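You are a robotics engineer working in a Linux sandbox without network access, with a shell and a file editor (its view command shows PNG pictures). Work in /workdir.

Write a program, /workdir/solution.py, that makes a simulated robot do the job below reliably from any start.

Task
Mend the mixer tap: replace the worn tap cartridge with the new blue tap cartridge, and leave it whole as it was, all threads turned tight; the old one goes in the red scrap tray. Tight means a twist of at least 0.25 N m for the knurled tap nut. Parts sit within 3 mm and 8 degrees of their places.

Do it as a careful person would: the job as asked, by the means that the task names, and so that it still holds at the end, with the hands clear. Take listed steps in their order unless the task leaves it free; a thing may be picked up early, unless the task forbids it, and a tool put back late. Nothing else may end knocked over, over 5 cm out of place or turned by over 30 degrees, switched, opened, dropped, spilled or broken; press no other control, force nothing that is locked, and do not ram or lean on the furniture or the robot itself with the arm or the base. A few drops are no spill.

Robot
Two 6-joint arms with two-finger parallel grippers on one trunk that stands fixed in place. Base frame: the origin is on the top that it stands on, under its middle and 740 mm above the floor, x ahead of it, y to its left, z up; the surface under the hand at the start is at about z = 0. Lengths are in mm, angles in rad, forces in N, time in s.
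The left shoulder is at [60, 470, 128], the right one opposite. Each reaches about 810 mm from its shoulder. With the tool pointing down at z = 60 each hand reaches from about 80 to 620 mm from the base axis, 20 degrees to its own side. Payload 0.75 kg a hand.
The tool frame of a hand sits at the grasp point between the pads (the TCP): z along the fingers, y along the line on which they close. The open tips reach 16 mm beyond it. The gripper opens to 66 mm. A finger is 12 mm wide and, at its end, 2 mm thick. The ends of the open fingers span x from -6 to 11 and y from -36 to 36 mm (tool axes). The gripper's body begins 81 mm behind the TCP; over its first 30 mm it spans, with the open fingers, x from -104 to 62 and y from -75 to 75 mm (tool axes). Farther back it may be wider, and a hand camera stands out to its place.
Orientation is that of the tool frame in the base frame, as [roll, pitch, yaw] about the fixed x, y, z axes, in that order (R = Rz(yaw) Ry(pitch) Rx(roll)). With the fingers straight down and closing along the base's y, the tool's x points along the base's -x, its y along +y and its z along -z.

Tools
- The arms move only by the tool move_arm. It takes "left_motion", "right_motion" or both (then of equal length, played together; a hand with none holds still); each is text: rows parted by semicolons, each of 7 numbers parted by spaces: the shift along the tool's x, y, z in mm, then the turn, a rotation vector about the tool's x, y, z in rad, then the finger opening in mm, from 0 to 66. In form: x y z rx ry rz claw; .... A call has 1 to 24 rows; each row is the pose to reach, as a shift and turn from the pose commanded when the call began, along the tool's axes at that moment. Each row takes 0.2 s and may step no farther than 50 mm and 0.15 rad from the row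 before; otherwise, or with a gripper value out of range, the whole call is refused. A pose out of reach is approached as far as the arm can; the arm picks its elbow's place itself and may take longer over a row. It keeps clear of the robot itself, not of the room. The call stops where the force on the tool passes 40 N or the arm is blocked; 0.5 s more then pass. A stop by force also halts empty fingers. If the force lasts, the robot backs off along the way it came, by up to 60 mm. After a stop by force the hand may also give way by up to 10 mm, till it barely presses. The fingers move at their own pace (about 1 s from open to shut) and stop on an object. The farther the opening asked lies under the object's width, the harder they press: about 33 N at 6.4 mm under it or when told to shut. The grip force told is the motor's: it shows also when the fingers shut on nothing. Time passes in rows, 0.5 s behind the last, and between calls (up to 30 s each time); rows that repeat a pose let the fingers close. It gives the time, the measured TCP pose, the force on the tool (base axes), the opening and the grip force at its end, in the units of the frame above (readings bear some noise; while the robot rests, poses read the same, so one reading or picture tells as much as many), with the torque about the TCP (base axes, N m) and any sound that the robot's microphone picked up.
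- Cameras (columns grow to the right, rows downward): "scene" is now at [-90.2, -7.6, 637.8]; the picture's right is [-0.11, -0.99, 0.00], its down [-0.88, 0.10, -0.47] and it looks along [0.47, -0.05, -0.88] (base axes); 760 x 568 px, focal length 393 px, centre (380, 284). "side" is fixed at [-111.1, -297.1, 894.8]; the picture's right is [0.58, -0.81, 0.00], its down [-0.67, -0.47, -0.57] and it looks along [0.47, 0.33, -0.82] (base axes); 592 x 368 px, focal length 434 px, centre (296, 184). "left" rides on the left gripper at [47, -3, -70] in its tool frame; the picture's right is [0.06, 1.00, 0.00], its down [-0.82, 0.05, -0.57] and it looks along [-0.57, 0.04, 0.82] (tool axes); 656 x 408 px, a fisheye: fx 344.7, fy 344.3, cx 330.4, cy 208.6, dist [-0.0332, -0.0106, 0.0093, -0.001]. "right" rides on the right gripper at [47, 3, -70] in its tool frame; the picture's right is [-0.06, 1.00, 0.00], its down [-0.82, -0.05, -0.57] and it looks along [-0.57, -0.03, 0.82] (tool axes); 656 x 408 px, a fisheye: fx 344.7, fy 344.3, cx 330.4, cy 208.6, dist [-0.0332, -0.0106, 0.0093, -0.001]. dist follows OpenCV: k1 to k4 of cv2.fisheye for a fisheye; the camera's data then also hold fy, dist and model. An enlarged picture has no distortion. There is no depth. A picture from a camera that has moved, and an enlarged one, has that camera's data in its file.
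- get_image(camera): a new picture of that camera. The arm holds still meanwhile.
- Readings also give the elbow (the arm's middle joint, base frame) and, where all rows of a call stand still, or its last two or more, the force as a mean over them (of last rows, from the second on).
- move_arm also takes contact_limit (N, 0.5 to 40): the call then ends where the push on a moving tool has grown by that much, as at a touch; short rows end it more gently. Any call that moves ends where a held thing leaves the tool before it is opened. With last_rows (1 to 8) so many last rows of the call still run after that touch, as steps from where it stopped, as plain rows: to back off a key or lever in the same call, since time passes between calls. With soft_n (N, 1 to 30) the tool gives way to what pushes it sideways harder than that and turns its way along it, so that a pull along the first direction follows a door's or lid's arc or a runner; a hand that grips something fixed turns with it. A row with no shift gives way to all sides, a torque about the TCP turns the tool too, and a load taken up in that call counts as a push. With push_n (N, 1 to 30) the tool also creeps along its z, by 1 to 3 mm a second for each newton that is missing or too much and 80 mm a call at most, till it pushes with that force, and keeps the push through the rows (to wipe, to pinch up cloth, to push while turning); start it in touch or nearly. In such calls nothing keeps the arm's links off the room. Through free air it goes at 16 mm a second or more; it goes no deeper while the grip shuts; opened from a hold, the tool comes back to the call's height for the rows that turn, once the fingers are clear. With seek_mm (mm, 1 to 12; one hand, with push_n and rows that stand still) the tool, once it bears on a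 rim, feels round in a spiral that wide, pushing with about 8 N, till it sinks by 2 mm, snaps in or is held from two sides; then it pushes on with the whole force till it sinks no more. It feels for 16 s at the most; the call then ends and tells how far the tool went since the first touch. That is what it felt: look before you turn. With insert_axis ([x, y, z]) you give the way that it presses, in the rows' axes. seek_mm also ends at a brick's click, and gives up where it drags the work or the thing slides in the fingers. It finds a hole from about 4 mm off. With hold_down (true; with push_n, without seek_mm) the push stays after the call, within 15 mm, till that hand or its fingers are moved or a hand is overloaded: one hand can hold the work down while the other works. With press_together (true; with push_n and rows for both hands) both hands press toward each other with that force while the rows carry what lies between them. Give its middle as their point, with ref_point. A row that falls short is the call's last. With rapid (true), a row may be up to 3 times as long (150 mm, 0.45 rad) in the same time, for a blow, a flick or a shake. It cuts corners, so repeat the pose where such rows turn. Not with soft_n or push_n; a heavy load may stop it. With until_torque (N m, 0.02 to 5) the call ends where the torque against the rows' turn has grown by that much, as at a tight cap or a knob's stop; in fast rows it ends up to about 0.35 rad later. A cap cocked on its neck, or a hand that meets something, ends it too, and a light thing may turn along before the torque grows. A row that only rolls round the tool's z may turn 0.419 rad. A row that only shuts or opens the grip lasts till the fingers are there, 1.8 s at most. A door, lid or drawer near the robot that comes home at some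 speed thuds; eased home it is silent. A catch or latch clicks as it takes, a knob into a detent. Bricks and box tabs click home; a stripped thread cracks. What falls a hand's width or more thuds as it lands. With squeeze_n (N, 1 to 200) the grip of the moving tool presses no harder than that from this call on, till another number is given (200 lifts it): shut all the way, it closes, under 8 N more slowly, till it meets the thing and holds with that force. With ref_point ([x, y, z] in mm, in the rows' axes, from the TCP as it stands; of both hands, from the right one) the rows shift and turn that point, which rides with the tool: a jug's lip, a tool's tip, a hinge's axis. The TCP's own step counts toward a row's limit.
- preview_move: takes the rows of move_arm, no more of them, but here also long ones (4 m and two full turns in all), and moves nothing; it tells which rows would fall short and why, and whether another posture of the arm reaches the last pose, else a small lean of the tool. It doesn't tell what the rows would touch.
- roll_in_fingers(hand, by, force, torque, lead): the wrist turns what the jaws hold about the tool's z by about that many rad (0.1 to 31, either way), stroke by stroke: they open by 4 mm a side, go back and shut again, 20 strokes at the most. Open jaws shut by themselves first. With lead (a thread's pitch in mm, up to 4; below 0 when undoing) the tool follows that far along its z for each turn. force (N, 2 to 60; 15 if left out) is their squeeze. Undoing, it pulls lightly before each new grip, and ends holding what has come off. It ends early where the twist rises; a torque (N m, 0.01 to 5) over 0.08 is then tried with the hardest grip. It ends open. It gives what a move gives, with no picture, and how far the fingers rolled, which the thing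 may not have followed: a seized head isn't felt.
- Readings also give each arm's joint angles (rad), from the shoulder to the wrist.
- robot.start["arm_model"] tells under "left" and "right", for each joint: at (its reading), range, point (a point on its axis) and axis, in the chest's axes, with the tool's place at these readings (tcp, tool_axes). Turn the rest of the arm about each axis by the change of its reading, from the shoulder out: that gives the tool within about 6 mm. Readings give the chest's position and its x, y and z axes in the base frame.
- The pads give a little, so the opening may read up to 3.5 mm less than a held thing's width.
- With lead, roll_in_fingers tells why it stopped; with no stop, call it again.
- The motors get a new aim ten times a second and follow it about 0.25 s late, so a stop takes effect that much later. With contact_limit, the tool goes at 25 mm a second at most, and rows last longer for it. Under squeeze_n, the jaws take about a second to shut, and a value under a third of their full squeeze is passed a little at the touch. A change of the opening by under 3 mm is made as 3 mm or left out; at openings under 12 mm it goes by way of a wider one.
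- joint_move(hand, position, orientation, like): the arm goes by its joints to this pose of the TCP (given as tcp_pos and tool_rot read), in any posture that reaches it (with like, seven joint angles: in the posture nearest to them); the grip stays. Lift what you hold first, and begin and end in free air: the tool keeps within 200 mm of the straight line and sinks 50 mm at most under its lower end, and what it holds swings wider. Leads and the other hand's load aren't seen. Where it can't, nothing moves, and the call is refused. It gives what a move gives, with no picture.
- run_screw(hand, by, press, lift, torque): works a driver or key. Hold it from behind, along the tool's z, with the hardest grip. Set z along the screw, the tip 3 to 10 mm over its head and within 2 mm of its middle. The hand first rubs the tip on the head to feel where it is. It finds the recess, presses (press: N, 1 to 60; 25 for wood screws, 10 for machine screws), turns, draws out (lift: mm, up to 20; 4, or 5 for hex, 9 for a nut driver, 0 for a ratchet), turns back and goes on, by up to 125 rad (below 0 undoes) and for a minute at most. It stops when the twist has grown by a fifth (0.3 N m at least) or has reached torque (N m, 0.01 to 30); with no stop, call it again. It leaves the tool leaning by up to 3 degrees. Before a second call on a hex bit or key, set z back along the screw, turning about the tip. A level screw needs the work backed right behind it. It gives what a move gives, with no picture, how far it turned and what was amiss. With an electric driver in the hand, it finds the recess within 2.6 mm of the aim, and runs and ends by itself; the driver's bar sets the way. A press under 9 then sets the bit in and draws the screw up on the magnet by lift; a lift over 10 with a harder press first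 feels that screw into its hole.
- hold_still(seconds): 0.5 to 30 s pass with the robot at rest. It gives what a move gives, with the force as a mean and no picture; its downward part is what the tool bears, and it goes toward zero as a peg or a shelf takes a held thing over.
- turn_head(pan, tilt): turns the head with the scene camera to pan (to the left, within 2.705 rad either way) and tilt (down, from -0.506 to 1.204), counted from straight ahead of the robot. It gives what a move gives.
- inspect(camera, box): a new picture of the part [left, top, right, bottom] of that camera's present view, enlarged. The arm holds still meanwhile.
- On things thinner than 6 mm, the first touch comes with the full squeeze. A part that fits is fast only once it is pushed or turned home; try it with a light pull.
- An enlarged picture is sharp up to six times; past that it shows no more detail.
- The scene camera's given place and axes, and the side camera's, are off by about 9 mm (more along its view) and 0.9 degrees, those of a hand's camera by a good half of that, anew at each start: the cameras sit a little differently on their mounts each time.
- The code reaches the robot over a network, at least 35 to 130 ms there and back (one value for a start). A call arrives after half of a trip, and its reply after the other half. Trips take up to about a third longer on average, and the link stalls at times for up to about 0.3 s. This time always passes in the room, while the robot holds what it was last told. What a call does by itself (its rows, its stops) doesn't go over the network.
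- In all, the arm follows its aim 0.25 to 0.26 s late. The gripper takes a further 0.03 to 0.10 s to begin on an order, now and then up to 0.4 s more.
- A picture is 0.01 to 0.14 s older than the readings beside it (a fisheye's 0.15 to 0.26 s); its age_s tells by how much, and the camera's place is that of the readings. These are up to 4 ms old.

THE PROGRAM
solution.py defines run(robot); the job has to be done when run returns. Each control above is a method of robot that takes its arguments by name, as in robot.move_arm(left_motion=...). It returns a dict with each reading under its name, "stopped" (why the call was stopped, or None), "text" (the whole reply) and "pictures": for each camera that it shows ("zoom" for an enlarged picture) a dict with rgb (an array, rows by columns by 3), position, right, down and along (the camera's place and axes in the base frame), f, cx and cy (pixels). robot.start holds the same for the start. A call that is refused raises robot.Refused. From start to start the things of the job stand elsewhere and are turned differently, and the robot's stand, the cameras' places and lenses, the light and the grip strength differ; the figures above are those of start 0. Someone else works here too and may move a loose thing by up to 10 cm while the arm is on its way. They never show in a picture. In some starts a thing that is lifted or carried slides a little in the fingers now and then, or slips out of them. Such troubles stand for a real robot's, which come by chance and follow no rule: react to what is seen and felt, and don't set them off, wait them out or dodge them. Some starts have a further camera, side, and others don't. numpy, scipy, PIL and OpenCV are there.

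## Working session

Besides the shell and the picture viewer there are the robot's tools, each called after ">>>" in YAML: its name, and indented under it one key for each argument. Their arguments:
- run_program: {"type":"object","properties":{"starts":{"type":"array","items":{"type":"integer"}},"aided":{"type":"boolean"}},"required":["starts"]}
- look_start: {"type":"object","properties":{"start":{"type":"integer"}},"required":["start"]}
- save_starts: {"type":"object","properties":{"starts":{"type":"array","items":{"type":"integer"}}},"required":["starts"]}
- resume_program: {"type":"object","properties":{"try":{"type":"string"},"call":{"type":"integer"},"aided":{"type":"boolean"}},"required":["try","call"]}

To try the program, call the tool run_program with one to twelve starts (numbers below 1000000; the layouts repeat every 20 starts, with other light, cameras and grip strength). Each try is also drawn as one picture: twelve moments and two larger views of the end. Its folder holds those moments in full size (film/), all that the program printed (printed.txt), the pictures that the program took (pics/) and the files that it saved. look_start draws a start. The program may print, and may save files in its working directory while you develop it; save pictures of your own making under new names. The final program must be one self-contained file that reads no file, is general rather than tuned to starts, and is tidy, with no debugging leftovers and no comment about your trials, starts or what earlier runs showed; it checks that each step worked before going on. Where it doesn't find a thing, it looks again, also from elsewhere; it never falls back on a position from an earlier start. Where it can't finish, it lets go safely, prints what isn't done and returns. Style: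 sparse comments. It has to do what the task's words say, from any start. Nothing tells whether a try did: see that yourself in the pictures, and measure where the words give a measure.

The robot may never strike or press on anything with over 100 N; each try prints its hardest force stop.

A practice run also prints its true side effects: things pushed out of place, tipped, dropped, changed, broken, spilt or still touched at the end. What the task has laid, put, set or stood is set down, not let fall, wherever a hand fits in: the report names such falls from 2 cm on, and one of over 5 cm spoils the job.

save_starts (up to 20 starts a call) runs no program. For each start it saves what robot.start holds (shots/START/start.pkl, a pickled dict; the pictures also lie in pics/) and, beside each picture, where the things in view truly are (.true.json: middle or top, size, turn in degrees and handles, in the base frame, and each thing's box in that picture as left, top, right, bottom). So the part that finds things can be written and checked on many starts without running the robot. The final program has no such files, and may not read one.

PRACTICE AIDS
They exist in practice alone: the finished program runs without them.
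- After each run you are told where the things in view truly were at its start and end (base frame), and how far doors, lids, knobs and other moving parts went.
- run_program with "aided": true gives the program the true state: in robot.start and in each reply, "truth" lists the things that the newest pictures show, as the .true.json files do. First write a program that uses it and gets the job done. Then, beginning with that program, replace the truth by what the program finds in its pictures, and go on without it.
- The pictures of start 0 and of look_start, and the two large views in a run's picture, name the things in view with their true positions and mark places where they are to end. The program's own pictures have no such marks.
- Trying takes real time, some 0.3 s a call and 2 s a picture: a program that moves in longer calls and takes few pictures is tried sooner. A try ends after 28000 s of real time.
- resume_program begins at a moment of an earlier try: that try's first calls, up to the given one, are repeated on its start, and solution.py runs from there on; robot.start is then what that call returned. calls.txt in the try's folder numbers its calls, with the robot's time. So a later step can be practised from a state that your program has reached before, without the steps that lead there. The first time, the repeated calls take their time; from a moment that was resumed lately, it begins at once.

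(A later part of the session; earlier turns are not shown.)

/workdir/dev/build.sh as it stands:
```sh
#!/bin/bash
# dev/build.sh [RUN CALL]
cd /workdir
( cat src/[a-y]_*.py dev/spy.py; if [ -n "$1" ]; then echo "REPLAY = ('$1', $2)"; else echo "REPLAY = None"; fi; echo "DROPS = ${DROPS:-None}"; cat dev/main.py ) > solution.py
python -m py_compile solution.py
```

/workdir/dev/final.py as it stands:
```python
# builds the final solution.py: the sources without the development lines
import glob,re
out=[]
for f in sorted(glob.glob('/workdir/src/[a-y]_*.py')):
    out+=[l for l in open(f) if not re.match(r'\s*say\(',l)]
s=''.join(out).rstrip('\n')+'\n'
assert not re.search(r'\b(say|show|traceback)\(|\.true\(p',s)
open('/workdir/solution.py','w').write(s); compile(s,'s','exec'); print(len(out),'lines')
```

```bash
cd /workdir && python dev/final.py && awk 'length>120' solution.py; python -m pyflakes solution.py 2>/dev/null; grep -nE "say\(|open\(|pickle|truth|DROPS|start ?[0-9]+" solution.py; cp solution.py dev/final_v17.py; rm -rf dev/src_v17; cp -r src dev/src_v17; sed -n '/^# -* the job/,/def search/p' solution.py
```

```text
1609 lines
# ---------------------------------------------------------------- the job

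WIDE = [110, 0, 550, 240]
IN_HAND, SIDEWAYS = (20, 0.5, 20, 0.008, 0.2, 0.02), (21, 21, 0, 0, 0, 0)
HEAD_POSES = ((-0.25, 1.1), (0.35, 1.1), (-0.8, 1.1))
TRAY, TRAY_FLOOR, LEAFLET = np.array([65.0, 75.0, 25.0]), 4.0, 265.0
LEDGE, HOOKED = 87.0, shift(-16, 0, 177) @ pitch(-np.pi / 2)
POST = np.array([[[-60, -35, 0], [30, 35, 600]], [[-48, -48, 0], [48, 48, 20]]])
FOOT = np.array([[[-150, -100, 0], [100, 100, 18]], [[-65, -65, 0], [65, 65, 170]]])
Way = collections.namedtuple("Way", "arm spot grasp opening side")


class Job:
    def __init__(self, robot):
        self.robot, self.mishaps = robot, (Trouble, robot.Refused, ValueError)
        self.arms = self.right, self.left = Arm(robot, "right"), Arm(robot, "left")
        self.parts = self.worn, self.nut, _, _, self.lever, self.new = parts()
        self.stack = list(self.parts[:-1])
        self.tap = self.tray = self.bare = self.leaflet = self.hold = self.perch = None
        self.head = np.eye(4)
        self.before, self.misses = [], []

    @property
    def top(self):
        return max([128] + [part.seat + part.shape.height for part in self.stack])

    def level(self, p):
        within = lambda X, size: (abs(apply(inv(X), p)[:2]) < size[:2]).all()
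        return LEDGE if p[2] > LEDGE else BOARD[2] * within(self.tap, BOARD) + TRAY_FLOOR * within(self.tray, TRAY)

    # ------------------------------------------------------------ looking with the head

    def scene(self, point=None, half=0):
        if point is None:
            view = self.overview = View(self.robot.get_image(camera="scene")["pictures"]["scene"])
            self.lens = view.T
            view.T = view.T @ self.head
            return view
        whole = self.overview
        r = half * whole.f / norm(point - whole.T[:3, 3]) * np.array([1.34, 1])
        c = np.clip(whole.project(point), r, np.array([whole.w, whole.h]) - r)
        view = View(self.robot.inspect(camera="scene", box=[int(a) for a in (*(c - r), *(c + r))])["pictures"]["zoom"])
        view.T = whole.T @ inv(self.lens) @ view.T
        view.fresh = sample(whole.fresh, view.within(whole))
        return view

    def head_views(self):
        for pan, tilt in HEAD_POSES:
            self.robot.turn_head(pan=pan, tilt=tilt)
            self.robot.hold_still(seconds=0.5)
            yield self.scene()

    def look_round(self, look, name):
        for view in self.head_views():
            if (found := look(view)) is not None:
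                return found
        raise Trouble(f"the {name} was not found")

    def find_tap(self, whole):
        board = guess_board(whole)
        if board is None:
            return None
        view, found = self.scene(board[:3, 3] + 60 * UP, 150), []
        for quarter in range(4):
            fit = fit_board(view, inv(board @ spin(quarter * np.pi / 2)) @ view.T, 2, False)
            if fit:
                seen = view.T @ inv(fit[0])
                found.append((seen, fit_shape(view, WHOLE_TAP, seen, seen, np.array([1, 1, 1, 0.01, 0.01, 0.02]))[1]))
        if not found:
            return None
        seen = best(found)[0]
        tap = upright(seen[:3, 3] * [1, 1, 0], heading(seen))
        self.head = inv(self.lens) @ tap @ inv(seen) @ self.lens
        return tap

    def align(self):
        """A hand finds the tap's place better than the head does, so the head's view is shifted to agree."""
        arm = self.right
        for x, y in ((-15, 0), (-55, 0), (-15, -45), (-15, 45)):
            arm.glide(*arm.line(self.tap @ downward([x, y, 285])), rest=1)
            view = arm.picture(WIDE)
            if fit := fit_board(view, inv(self.tap) @ view.T, 13, True):
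                error = pose(p=gap(self.tap @ fit[0], view.T)[:3] * [0.75, 0.75, 0])
                self.tap, self.head = error @ self.tap, inv(self.lens) @ error @ self.lens @ self.head
                arm.learn(self.tap @ fit[0], fit[1])
                return arm.glide(*arm.line(self.lookout(arm)), rest=1)
        raise Trouble("the hand camera does not show the tap's board")

    def find_tray(self, whole):
        for place in blobs(whole, whole.mask("red"), 10, 9000, 40000):
            return upright(place * [1, 1, 0], heading(self.tap))
        return None

    # ------------------------------------------------------------ finding a loose part

    def suspects(self, view, part, before=None):
        """Where something shows that is not accounted for, nearest first to where the part last was."""
        board, tray, *others = (view.covered(apply(X, block(*zip(low - 2, high + 2, (2, 2, 2)))))
                                for X, low, high in self.boxes(part))
        plain = view.mask("mat") + board * view.mask("wood") + tray * view.mask("red") > 0
        fresh = (~plain if before is None else changes(view, before)) & ~np.any(others, 0)
        own = view.mask("brass" if part.colour in ("warm", "wood") else part.colour) > 0
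        margin = 7 if view is self.overview else 25
        view.fresh = cv2.dilate(cleaned(fresh, 2), np.ones((margin, margin))).astype(np.float32)
        places = []
        for mask in (own & fresh & ~plain, fresh):
            for place in blobs(view, cleaned(mask, 3), 20, 120, 7500):
                on_robot = norm(place) < 90 or any(norm((place - arm.shoulder)[:2]) < 150 for arm in self.arms)
                likely = before is not None or place[0] > 0 and not on_robot and look_up(self.leaflet, place) > 0
                if likely and norm(place - self.tap[:3, 3]) < 600 and all(norm(place - p) > 20 for p in places):
                    places.append(place)
        return sorted(places, key=lambda p: norm(p - part.last))[:5]

    def examine(self, view, part, place, rests, tilt):
        """The part's fits near that place, each a quality, a spot and a side. rests: the heights and slants to try."""
        own = view.mask(part.colour) * view.fresh * view.covered(place + block((-45, 45, 2), (-45, 45, 2), (0, 0, 1)))
        found = []
        for side, shape in enumerate(part.sides):
            centre, guesses = (shape.points.min(0) + shape.points.max(0)) / 2, []
            spins, length = part.spins(side), norm(shape.points - centre, axis=1).max()
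            for height, slant in rests:
                seen = pose(turn(slant), view.on_plane(view.project(place), height + centre[2]))
                for yaw in [heading(self.tap)] if spins else np.arange(0, 2 * np.pi, 7 / length):
                    guesses.append(scan(view, shape, seen @ spin(yaw) @ shift(*-centre), SIDEWAYS, 3.5))
            for guess, _ in sorted(guesses, key=lambda g: -g[1])[:4]:
                X, quality = fit_part(view, shape, part.colour, guess, (4, 4, 0, 0, 0, 0 if spins else 0.15),
                                      (20, 20, 1, tilt, tilt, 0.001 if spins else 1))
                inside = view.covered(apply(X, 1.1 * shape.points - 0.1 * centre))
                quality *= 0.6 + 0.4 * own[inside].sum() / (own.sum() + 1)
                doubt = 0.1 * sum(norm(apply(X, centre) - T[:3, 3]) < 30 for T in self.misses)
                if guess[2, 2] > 0.999:
                    X = upright([*X[:2, 3], self.level(apply(X, centre))], heading(X))
                    doubt += 0.2 * (abs(X[2, 3] - guess[2, 3]) > 5)
                found.append((quality - min(doubt, 0.2) - 0.4 * (tilt - 0.02), X, side))
        return found

    def poses(self, view, part, place, tilt):
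        """Fits of the part near that place: lying level, or else leaning on the board's edge."""
        levels = {self.level(place + d) for d in block((-15, 15, 2), (-15, 15, 2), (0, 0, 1))}
        found = self.examine(view, part, place, [(level, 0 * UP) for level in levels], tilt)
        p = apply(inv(self.tap), place)[:2]
        k = np.argmax(abs(p) - BOARD[:2])
        if abs(abs(p[k]) - BOARD[k]) < 35 and max(fit[0] for fit in found) < 0.58:
            edge = np.cross(UP, np.sign(p[k]) * self.tap[:3, k])
            found += self.examine(view, part, place, [(BOARD[2] / 2, angle * edge) for angle in (0.22, 0.45)], 0.15)
        return found

    def lodged(self, view, part):
        """Fits of the part as it lies on the spout or, if it is the lever, as it hangs on the dome's rim."""
        if part is not self.lever:
            places = apply(self.tap, block((-100, -50, 3), (0, 0, 1), (100, 100, 1)))
            return [fit for place in places for fit in self.examine(view, part, place, [(LEDGE, 0 * UP)], 0.04)]
        fits = [fit_part(view, LEVER, part.colour, self.tap @ spin(yaw) @ HOOKED, (0, 4, 4, 0, 0, 0),
                         (3, 20, 20, 0.2, 0.1, 0.1)) for yaw in np.linspace(-0.6, 0.6, 13)]
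        return [(quality, X @ inv(part.sides[0].frame), 0) for X, quality in fits]

    def sightings(self, part):
        for view, before in zip(self.head_views(), self.before):
            for reference in (before, None) if part is self.new else (before,):
                for place in self.suspects(view, part, reference):
                    yield self.poses(self.scene(place, 80), part, place, 0.02)
        self.travel(self.right, self.tap @ downward([-20, 0, self.top + 75]))
        view = self.sight()
        self.park(self.right)
        yield [fit for fit in self.lodged(view, part) if fit[0] > (0.58 if part.shape is DOME else 0.43)]
        posts = (-60, -110), (-60, 90), (-190, -130), (-90, 200), (70, -240)
        for x, y in sorted(posts, key=lambda post: norm(apply(self.tap, [*post, 0]) - part.last)):
            arm, above = self.left if y > 150 else self.right, self.tap @ downward([x, y, 260])
            if arm.posture(above) is not None:
                self.travel(arm, above)
                view = arm.picture(WIDE)
                self.park(arm)
                for place in self.suspects(view, part):
                    yield self.poses(view, part, place, 0.04)

    def search(self, part):
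```

>>> run_program:
  starts: [360,361,362,363,364,365,366,367,368,369,370,371]

```text
start 360: the program ran to its end; ended at 625 s after 526 calls; force stops 0; side effects: none; picture: runs/064_start360/film.png
truly, at the start (base frame, mm): blue tap cartridge middle [213.0, -172.0, 40.0], turned -172.0 degrees; chrome dome middle [350.0, -150.0, 131.0], turned -90.0 degrees; mixer lever middle [316.0, -150.0, 178.0], turned -90.0 degrees; red scrap tray top [320.0, 180.0, 4.0], turned -90.0 degrees; red scrap tray middle [320.0, 180.0, 13.0], turned -90.0 degrees
truly, at the end (base frame, mm): blue tap cartridge middle [348.0, -150.0, 140.0], turned -89.0 degrees; chrome dome middle [351.0, -149.0, 131.0], turned -89.0 degrees; mixer lever middle [316.0, -150.0, 178.0], turned -90.0 degrees; worn tap cartridge middle [308.0, 192.0, 44.0], turned -90.0 degrees; red scrap tray top [320.0, 180.0, 4.0], turned -90.0 degrees; red scrap tray middle [320.0, 180.0, 13.0], turned -90.0 degrees
The tap is mended and the worn cartridge is in the tray.

start 361: the program ran to its end; ended at 563 s after 465 calls; force stops 0; side effects: none; picture: runs/064_start361/film.png
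truly, at the start (base frame, mm): blue tap cartridge middle [260.0, -246.0, 40.0], turned 42.0 degrees; chrome dome middle [300.0, -100.0, 131.0], turned -90.0 degrees; mixer lever middle [266.0, -100.0, 178.0], turned -90.0 degrees; red scrap tray top [270.0, 230.0, 4.0], turned -90.0 degrees; red scrap tray middle [270.0, 230.0, 13.0], turned -90.0 degrees; mixer tap leaflet middle [497.0, 7.0, 133.0], turned -94.0 degrees
truly, at the end (base frame, mm): blue tap cartridge middle [298.0, -100.0, 140.0], turned -90.0 degrees; chrome dome middle [299.0, -100.0, 131.0], turned -90.0 degrees; mixer lever middle [266.0, -100.0, 178.0], turned -90.0 degrees; worn tap cartridge middle [261.0, 235.0, 44.0], turned -89.0 degrees; red scrap tray top [270.0, 230.0, 4.0], turned -90.0 degrees; red scrap tray middle [270.0, 230.0, 13.0], turned -90.0 degrees
The tap is mended and the worn cartridge is in the tray.

start 362: the program ran to its end; ended at 608 s after 489 calls; force stops 0; side effects: none; picture: runs/064_start362/film.png
truly, at the start (base frame, mm): blue tap cartridge middle [174.0, -222.0, 40.0], turned 169.0 degrees; chrome dome middle [200.0, -100.0, 131.0], turned -90.0 degrees; mixer lever middle [166.0, -100.0, 178.0], turned -90.0 degrees; red scrap tray top [170.0, 230.0, 4.0], turned -90.0 degrees; mixer tap leaflet middle [433.0, -46.0, 133.0], turned -93.0 degrees; red scrap tray middle [170.0, 230.0, 13.0], turned -90.0 degrees
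truly, at the end (base frame, mm): blue tap cartridge middle [198.0, -99.0, 140.0], turned -90.0 degrees; chrome dome middle [200.0, -100.0, 131.0], turned -90.0 degrees; mixer lever middle [166.0, -100.0, 178.0], turned -89.0 degrees; worn tap cartridge middle [154.0, 240.0, 44.0], turned -90.0 degrees; red scrap tray top [170.0, 230.0, 4.0], turned -90.0 degrees; red scrap tray middle [170.0, 230.0, 13.0], turned -90.0 degrees; mixer tap leaflet middle [433.0, -46.0, 133.0], turned -93.0 degrees
The tap is mended and the worn cartridge is in the tray.

start 363: the program ran to its end; ended at 553 s after 482 calls; force stops 0; side effects: none; picture: runs/064_start363/film.png
truly, at the start (base frame, mm): blue tap cartridge middle [104.0, -254.0, 40.0], turned -64.0 degrees; chrome dome middle [250.0, -50.0, 131.0], turned -90.0 degrees; mixer lever middle [216.0, -50.0, 178.0], turned -90.0 degrees; red scrap tray top [220.0, 280.0, 4.0], turned -90.0 degrees; mixer tap leaflet middle [471.0, -128.0, 133.0], turned -103.0 degrees; red scrap tray middle [220.0, 280.0, 13.0], turned -90.0 degrees
truly, at the end (base frame, mm): blue tap cartridge middle [248.0, -50.0, 140.0], turned -90.0 degrees; chrome dome middle [251.0, -50.0, 131.0], turned -90.0 degrees; mixer lever middle [216.0, -50.0, 178.0], turned -90.0 degrees; worn tap cartridge middle [209.0, 293.0, 44.0], turned -89.0 degrees; red scrap tray top [220.0, 280.0, 4.0], turned -90.0 degrees; red scrap tray middle [220.0, 280.0, 13.0], turned -90.0 degrees; mixer tap leaflet middle [471.0, -128.0, 133.0], turned -103.0 degrees
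The tap is mended and the worn cartridge is in the tray.

start 364: the program ran to its end; ended at 599 s after 496 calls; force stops 1, the hardest at 40 N; side effects: none; picture: runs/064_start364/film.png
truly, at the start (base frame, mm): blue tap cartridge middle [119.0, -328.0, 40.0], turned -171.0 degrees; chrome dome middle [250.0, -50.0, 131.0], turned -90.0 degrees; mixer lever middle [216.0, -50.0, 178.0], turned -90.0 degrees; red scrap tray top [220.0, 280.0, 4.0], turned -90.0 degrees; mixer tap leaflet middle [470.0, 3.0, 133.0], turned -88.0 degrees; red scrap tray middle [220.0, 280.0, 13.0], turned -90.0 degrees
truly, at the end (base frame, mm): blue tap cartridge middle [248.0, -50.0, 140.0], turned -90.0 degrees; chrome dome middle [250.0, -50.0, 131.0], turned -90.0 degrees; mixer lever middle [216.0, -50.0, 178.0], turned -90.0 degrees; worn tap cartridge middle [211.0, 287.0, 44.0], turned -90.0 degrees; red scrap tray top [220.0, 280.0, 4.0], turned -90.0 degrees; red scrap tray middle [220.0, 280.0, 13.0], turned -90.0 degrees
The tap is mended and the worn cartridge is in the tray.

start 365: the program ran to its end; ended at 484 s after 357 calls; force stops 0; side effects: bt cartridge is still touched; picture: runs/064_start365/film.png
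truly, at the start (base frame, mm): blue tap cartridge middle [127.0, -115.0, 40.0], turned 137.0 degrees; chrome dome middle [250.0, -150.0, 131.0], turned -90.0 degrees; mixer lever middle [215.0, -150.0, 178.0], turned -90.0 degrees; red scrap tray top [220.0, 180.0, 4.0], turned -90.0 degrees; mixer tap leaflet middle [474.0, -280.0, 133.0], turned -100.0 degrees; red scrap tray middle [220.0, 180.0, 13.0], turned -90.0 degrees
truly, at the end (base frame, mm): blue tap cartridge middle [265.0, -415.0, 294.0], turned 50.0 degrees; knurled tap nut middle [141.0, -13.0, 14.0], turned -157.0 degrees; hot limit ring middle [69.0, -151.0, 5.0], turned -89.0 degrees; chrome dome middle [214.0, -296.0, 31.0], turned -89.0 degrees; mixer lever middle [60.0, -219.0, 7.0], turned -89.0 degrees; worn tap cartridge middle [213.0, 197.0, 44.0], turned -90.0 degrees; red scrap tray top [220.0, 180.0, 4.0], turned -90.0 degrees; mixer tap leaflet middle [474.0, -280.0, 133.0], turned -100.0 degrees; red scrap tray middle [220.0, 180.0, 13.0], turned -90.0 degrees
Stopped: the right arm was stopped on its way. Not done: fit the blue cartridge; fit the nut; fit the ring; fit the dome; fit the lever

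start 366: the program ran to its end; ended at 570 s after 496 calls; force stops 0; side effects: none; picture: runs/064_start366/film.png
truly, at the start (base frame, mm): blue tap cartridge middle [178.0, -224.0, 40.0], turned -26.0 degrees; chrome dome middle [200.0, -100.0, 131.0], turned -90.0 degrees; mixer lever middle [166.0, -100.0, 178.0], turned -90.0 degrees; red scrap tray top [170.0, 230.0, 4.0], turned -90.0 degrees; mixer tap leaflet middle [428.0, -59.0, 133.0], turned -83.0 degrees; red scrap tray middle [170.0, 230.0, 13.0], turned -90.0 degrees
truly, at the end (base frame, mm): blue tap cartridge middle [198.0, -100.0, 140.0], turned -90.0 degrees; chrome dome middle [200.0, -101.0, 131.0], turned -90.0 degrees; mixer lever middle [166.0, -100.0, 178.0], turned -90.0 degrees; worn tap cartridge middle [157.0, 241.0, 44.0], turned -91.0 degrees; red scrap tray top [170.0, 230.0, 4.0], turned -90.0 degrees; red scrap tray middle [170.0, 230.0, 13.0], turned -90.0 degrees; mixer tap leaflet middle [428.0, -59.0, 133.0], turned -83.0 degrees
The tap is mended and the worn cartridge is in the tray.

start 367: the program ran to its end; ended at 556 s after 494 calls; force stops 0; side effects: none; picture: runs/064_start367/film.png
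truly, at the start (base frame, mm): blue tap cartridge middle [55.0, -275.0, 40.0], turned -77.0 degrees; chrome dome middle [200.0, -100.0, 131.0], turned -90.0 degrees; mixer lever middle [166.0, -100.0, 178.0], turned -90.0 degrees; red scrap tray top [170.0, 230.0, 4.0], turned -90.0 degrees; red scrap tray middle [170.0, 230.0, 13.0], turned -90.0 degrees; mixer tap leaflet middle [422.0, 11.0, 133.0], turned -72.0 degrees
truly, at the end (base frame, mm): blue tap cartridge middle [198.0, -100.0, 140.0], turned -90.0 degrees; chrome dome middle [199.0, -100.0, 131.0], turned -90.0 degrees; mixer lever middle [166.0, -100.0, 178.0], turned -90.0 degrees; worn tap cartridge middle [158.0, 238.0, 44.0], turned -90.0 degrees; red scrap tray top [170.0, 230.0, 4.0], turned -90.0 degrees; red scrap tray middle [170.0, 230.0, 13.0], turned -90.0 degrees
The tap is mended and the worn cartridge is in the tray.

start 368: the program ran to its end; ended at 602 s after 528 calls; force stops 0; side effects: none; picture: runs/064_start368/film.png
truly, at the start (base frame, mm): blue tap cartridge middle [232.0, -306.0, 40.0], turned -105.0 degrees; chrome dome middle [250.0, -50.0, 131.0], turned -90.0 degrees; mixer lever middle [216.0, -50.0, 178.0], turned -90.0 degrees; red scrap tray top [220.0, 280.0, 4.0], turned -90.0 degrees; mixer tap leaflet middle [511.0, -173.0, 133.0], turned -95.0 degrees; red scrap tray middle [220.0, 280.0, 13.0], turned -90.0 degrees
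truly, at the end (base frame, mm): blue tap cartridge middle [248.0, -50.0, 140.0], turned -90.0 degrees; chrome dome middle [250.0, -50.0, 131.0], turned -91.0 degrees; mixer lever middle [216.0, -50.0, 178.0], turned -90.0 degrees; worn tap cartridge middle [208.0, 293.0, 44.0], turned -90.0 degrees; red scrap tray top [220.0, 280.0, 4.0], turned -90.0 degrees; red scrap tray middle [220.0, 280.0, 13.0], turned -90.0 degrees; mixer tap leaflet middle [511.0, -173.0, 133.0], turned -95.0 degrees
The tap is mended and the worn cartridge is in the tray.

start 369: the program ran to its end; ended at 602 s after 490 calls; force stops 0; side effects: none; picture: runs/064_start369/film.png
truly, at the start (base frame, mm): blue tap cartridge middle [240.0, -189.0, 40.0], turned 80.0 degrees; chrome dome middle [250.0, -50.0, 131.0], turned -90.0 degrees; mixer lever middle [215.0, -50.0, 178.0], turned -90.0 degrees; red scrap tray top [220.0, 280.0, 4.0], turned -90.0 degrees; mixer tap leaflet middle [496.0, 47.0, 133.0], turned -109.0 degrees; red scrap tray middle [220.0, 280.0, 13.0], turned -90.0 degrees
truly, at the end (base frame, mm): blue tap cartridge middle [248.0, -50.0, 140.0], turned -91.0 degrees; chrome dome middle [250.0, -49.0, 131.0], turned -91.0 degrees; mixer lever middle [216.0, -49.0, 178.0], turned -91.0 degrees; worn tap cartridge middle [213.0, 289.0, 44.0], turned -89.0 degrees; red scrap tray top [220.0, 280.0, 4.0], turned -90.0 degrees; red scrap tray middle [220.0, 280.0, 13.0], turned -90.0 degrees
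The tap is mended and the worn cartridge is in the tray.

start 370: the program ran to its end; ended at 568 s after 456 calls; force stops 0; side effects: none; picture: runs/064_start370/film.png
truly, at the start (base frame, mm): blue tap cartridge middle [117.0, -248.0, 40.0], turned 154.0 degrees; chrome dome middle [200.0, -100.0, 131.0], turned -90.0 degrees; mixer lever middle [165.0, -100.0, 178.0], turned -90.0 degrees; red scrap tray top [170.0, 230.0, 4.0], turned -90.0 degrees; mixer tap leaflet middle [422.0, -60.0, 133.0], turned -100.0 degrees; red scrap tray middle [170.0, 230.0, 13.0], turned -90.0 degrees
truly, at the end (base frame, mm): blue tap cartridge middle [198.0, -99.0, 140.0], turned -90.0 degrees; chrome dome middle [200.0, -100.0, 131.0], turned -90.0 degrees; mixer lever middle [165.0, -100.0, 178.0], turned -90.0 degrees; worn tap cartridge middle [157.0, 242.0, 44.0], turned -90.0 degrees; red scrap tray top [170.0, 230.0, 4.0], turned -90.0 degrees; red scrap tray middle [170.0, 230.0, 13.0], turned -90.0 degrees; mixer tap leaflet middle [422.0, -60.0, 133.0], turned -100.0 degrees
The tap is mended and the worn cartridge is in the tray.

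start 371: the program ran to its end; ended at 570 s after 492 calls; force stops 0; side effects: none; picture: runs/064_start371/film.png
truly, at the start (base frame, mm): blue tap cartridge middle [324.0, -282.0, 40.0], turned 14.0 degrees; chrome dome middle [250.0, -50.0, 131.0], turned -90.0 degrees; mixer lever middle [216.0, -50.0, 178.0], turned -90.0 degrees; red scrap tray top [220.0, 280.0, 4.0], turned -90.0 degrees; mixer tap leaflet middle [529.0, 25.0, 133.0], turned -83.0 degrees; red scrap tray middle [220.0, 280.0, 13.0], turned -90.0 degrees
truly, at the end (base frame, mm): blue tap cartridge middle [248.0, -49.0, 140.0], turned -90.0 degrees; chrome dome middle [250.0, -50.0, 131.0], turned -90.0 degrees; mixer lever middle [216.0, -50.0, 178.0], turned -90.0 degrees; worn tap cartridge middle [210.0, 290.0, 44.0], turned -91.0 degrees; red scrap tray top [220.0, 280.0, 4.0], turned -90.0 degrees; red scrap tray middle [220.0, 280.0, 13.0], turned -90.0 degrees
The tap is mended and the worn cartridge is in the tray.
```

View /workdir/runs/064_start365/film.png

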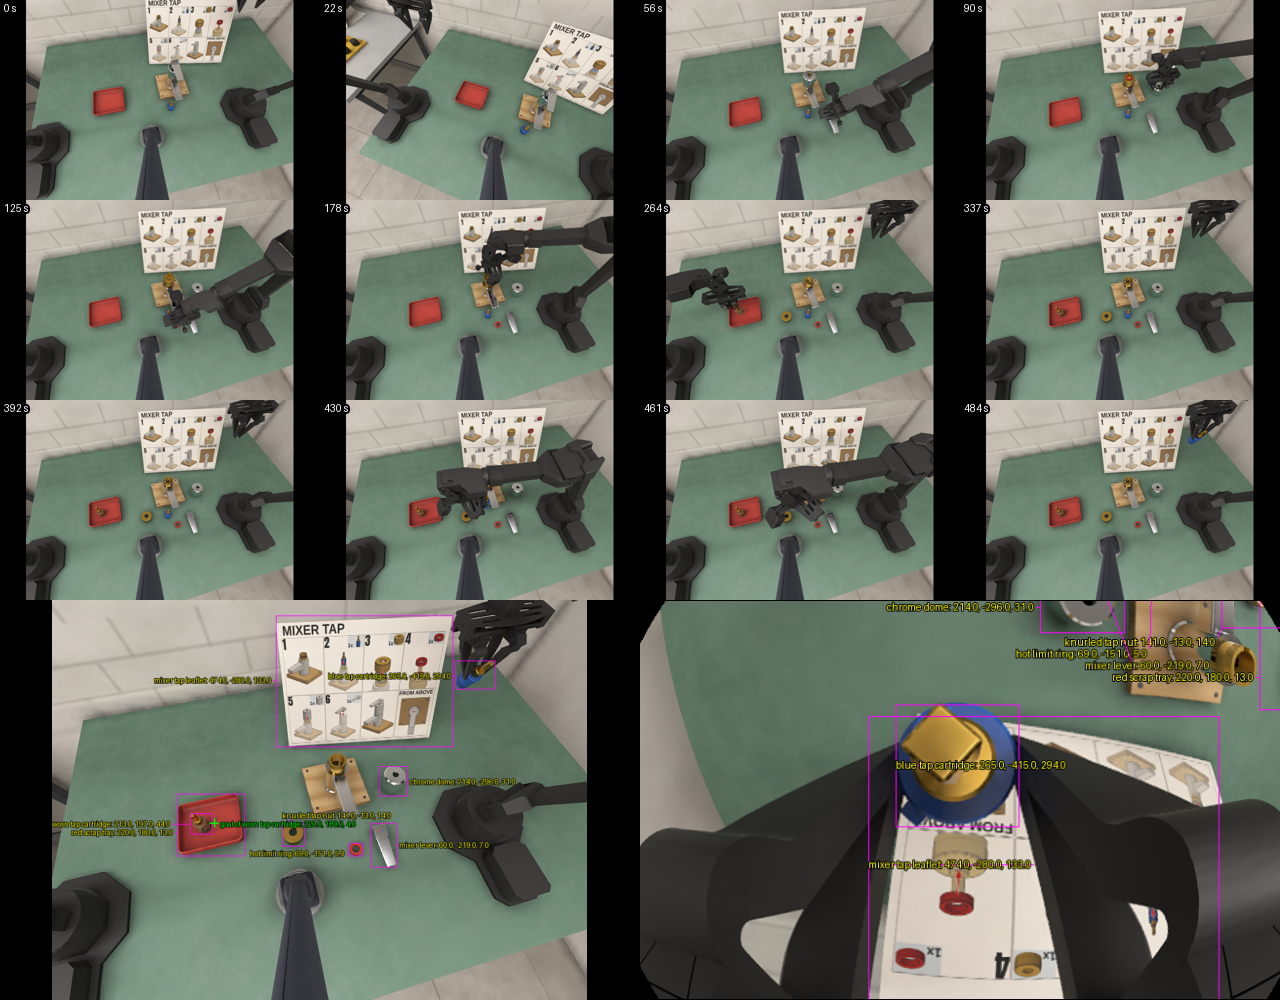

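```bash
cd /workdir && ls runs/064_start365 runs/064_start365/pics | head -30; tail -130 runs/064_start365/calls.txt | awk '{printf "%s:%s:%s  ", $1,$2,$4} END{print ""}'; ls runs/064_start365/pics | tail -40 | tr '\n' ' '; DROPS=None dev/build.sh
```

```text
runs/064_start365:
calls.txt
film
film.png
pics
printed.txt
solution.py

runs/064_start365/pics:
000_left.json
000_left.png
000_right.json
000_right.png
000_scene.json
000_scene.png
000_side.json
000_side.png
002_zoom.json
002_zoom.png
004_zoom.json
004_zoom.png
008_scene.json
008_scene.png
009_zoom.json
009_zoom.png
011_zoom.json
011_zoom.png
016_scene.json
016_scene.png
019_scene.json
228:287.2:move_arm  229:287.5:preview_move  230:287.7:preview_move  231:291.9:move_arm  232:294.5:move_arm  233:295.4:move_arm  234:295.5:inspect  235:297.5:move_arm  236:298.3:move_arm  237:299.1:move_arm  238:299.2:inspect  239:300.5:move_arm  240:301.6:move_arm  241:302.4:move_arm  242:303.2:move_arm  243:303.3:inspect  244:304.6:move_arm  245:306.6:move_arm  246:311.9:move_arm  247:313.0:turn_head  248:314.1:hold_still  249:314.2:get_image  250:314.4:inspect  251:318.0:inspect  252:320.8:inspect  253:324.3:inspect  254:327.8:inspect  255:331.1:inspect  256:335.4:turn_head  257:336.6:hold_still  258:336.7:get_image  259:337.0:preview_move  260:337.1:preview_move  261:341.4:move_arm  262:345.4:move_arm  263:346.2:move_arm  264:346.4:inspect  265:347.8:move_arm  266:348.6:move_arm  267:349.5:move_arm  268:350.3:move_arm  269:350.4:inspect  270:351.7:move_arm  271:352.5:move_arm  272:353.4:move_arm  273:354.2:move_arm  274:355.0:move_arm  275:355.8:move_arm  276:356.9:move_arm  277:358.9:move_arm  278:363.1:move_arm  279:367.4:move_arm  280:368.5:turn_head  281:369.6:hold_still  282:369.7:get_image  283:369.9:inspect  284:372.7:inspect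  285:376.1:inspect  286:379.4:inspect  287:382.7:inspect  288:386.1:inspect  289:390.3:turn_head  290:391.5:hold_still  291:391.6:get_image  292:391.9:preview_move  293:392.1:preview_move  294:395.7:move_arm  295:396.6:move_arm  296:396.7:inspect  297:398.1:move_arm  298:400.2:move_arm  299:400.5:preview_move  300:400.6:preview_move  301:405.6:move_arm  302:406.5:move_arm  303:406.6:inspect  304:408.2:move_arm  305:409.0:move_arm  306:409.8:move_arm  307:409.9:inspect  308:412.0:move_arm  309:412.8:move_arm  310:413.7:move_arm  311:414.5:move_arm  312:415.3:move_arm  313:415.4:inspect  314:417.1:move_arm  315:419.5:move_arm  316:419.6:inspect  317:419.9:get_image  318:422.9:move_arm  319:425.1:move_arm  320:427.3:move_arm  321:429.6:move_arm  322:429.7:get_image  323:431.8:move_arm  324:434.0:move_arm  325:435.9:move_arm  326:438.1:move_arm  327:438.2:get_image  328:440.3:move_arm  329:442.4:move_arm  330:444.2:move_arm  331:446.4:move_arm  332:446.5:get_image  333:448.4:move_arm  334:450.5:move_arm  335:452.1:move_arm  336:454.0:move_arm  337:454.1:get_image  338:456.0:move_arm  339:457.8:move_arm  340:459.3:move_arm  341:460.7:move_arm  342:460.8:get_image  343:462.5:move_arm  344:464.0:move_arm  345:465.4:move_arm  346:466.9:move_arm  347:467.0:get_image  348:468.7:move_arm  349:469.9:move_arm  350:471.3:move_arm  351:472.8:move_arm  352:472.9:get_image  353:474.6:move_arm  354:476.0:move_arm  355:477.5:move_arm  356:478.7:move_arm  357:483.6:move_arm  
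316_zoom.json 316_zoom.png 317_zoom.json 317_zoom.png 318_zoom.json 318_zoom.png 319_zoom.json 319_zoom.png 320_zoom.json 320_zoom.png 321_zoom.json 321_zoom.png 325_scene.json 325_scene.png 330_zoom.json 330_zoom.png 337_zoom.json 337_zoom.png 341_zoom.json 341_zoom.png 348_zoom.json 348_zoom.png 351_zoom.json 351_zoom.png 352_scene.json 352_scene.png 357_scene.json 357_scene.png 362_scene.json 362_scene.png 367_scene.json 367_scene.png 372_scene.json 372_scene.png 377_scene.json 377_scene.png 382_scene.json 382_scene.png 387_scene.json 387_scene.png 
```

```bash
cd /workdir && ls && ls runs 2>/dev/null | tail -30; wc -l src/*.py; cat dev/build.sh
```

```text
__pycache__
dev
pics
runs
shots
solution.py
src
start0
059_start166
059_start167
059_start168
059_start169
059_start170
059_start171
059_start172
060_start161
061_start168
062_start168
063_start173
063_start174
063_start175
063_start176
063_start177
063_start178
063_start179
063_start180
064_start360
064_start361
064_start362
064_start363
064_start364
064_start365
064_start366
064_start367
064_start368
064_start369
064_start370
064_start371
  100 src/a_geom.py
  236 src/b_view.py
  222 src/c_arm.py
  152 src/d_shape.py
   99 src/e_parts.py
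   89 src/f_scene.py
  738 src/g_job.py
 1636 total
#!/bin/bash
# dev/build.sh [RUN CALL]
cd /workdir
( cat src/[a-y]_*.py dev/spy.py; if [ -n "$1" ]; then echo "REPLAY = ('$1', $2)"; else echo "REPLAY = None"; fi; echo "DROPS = ${DROPS:-None}"; cat dev/main.py ) > solution.py
python -m py_compile solution.py
```

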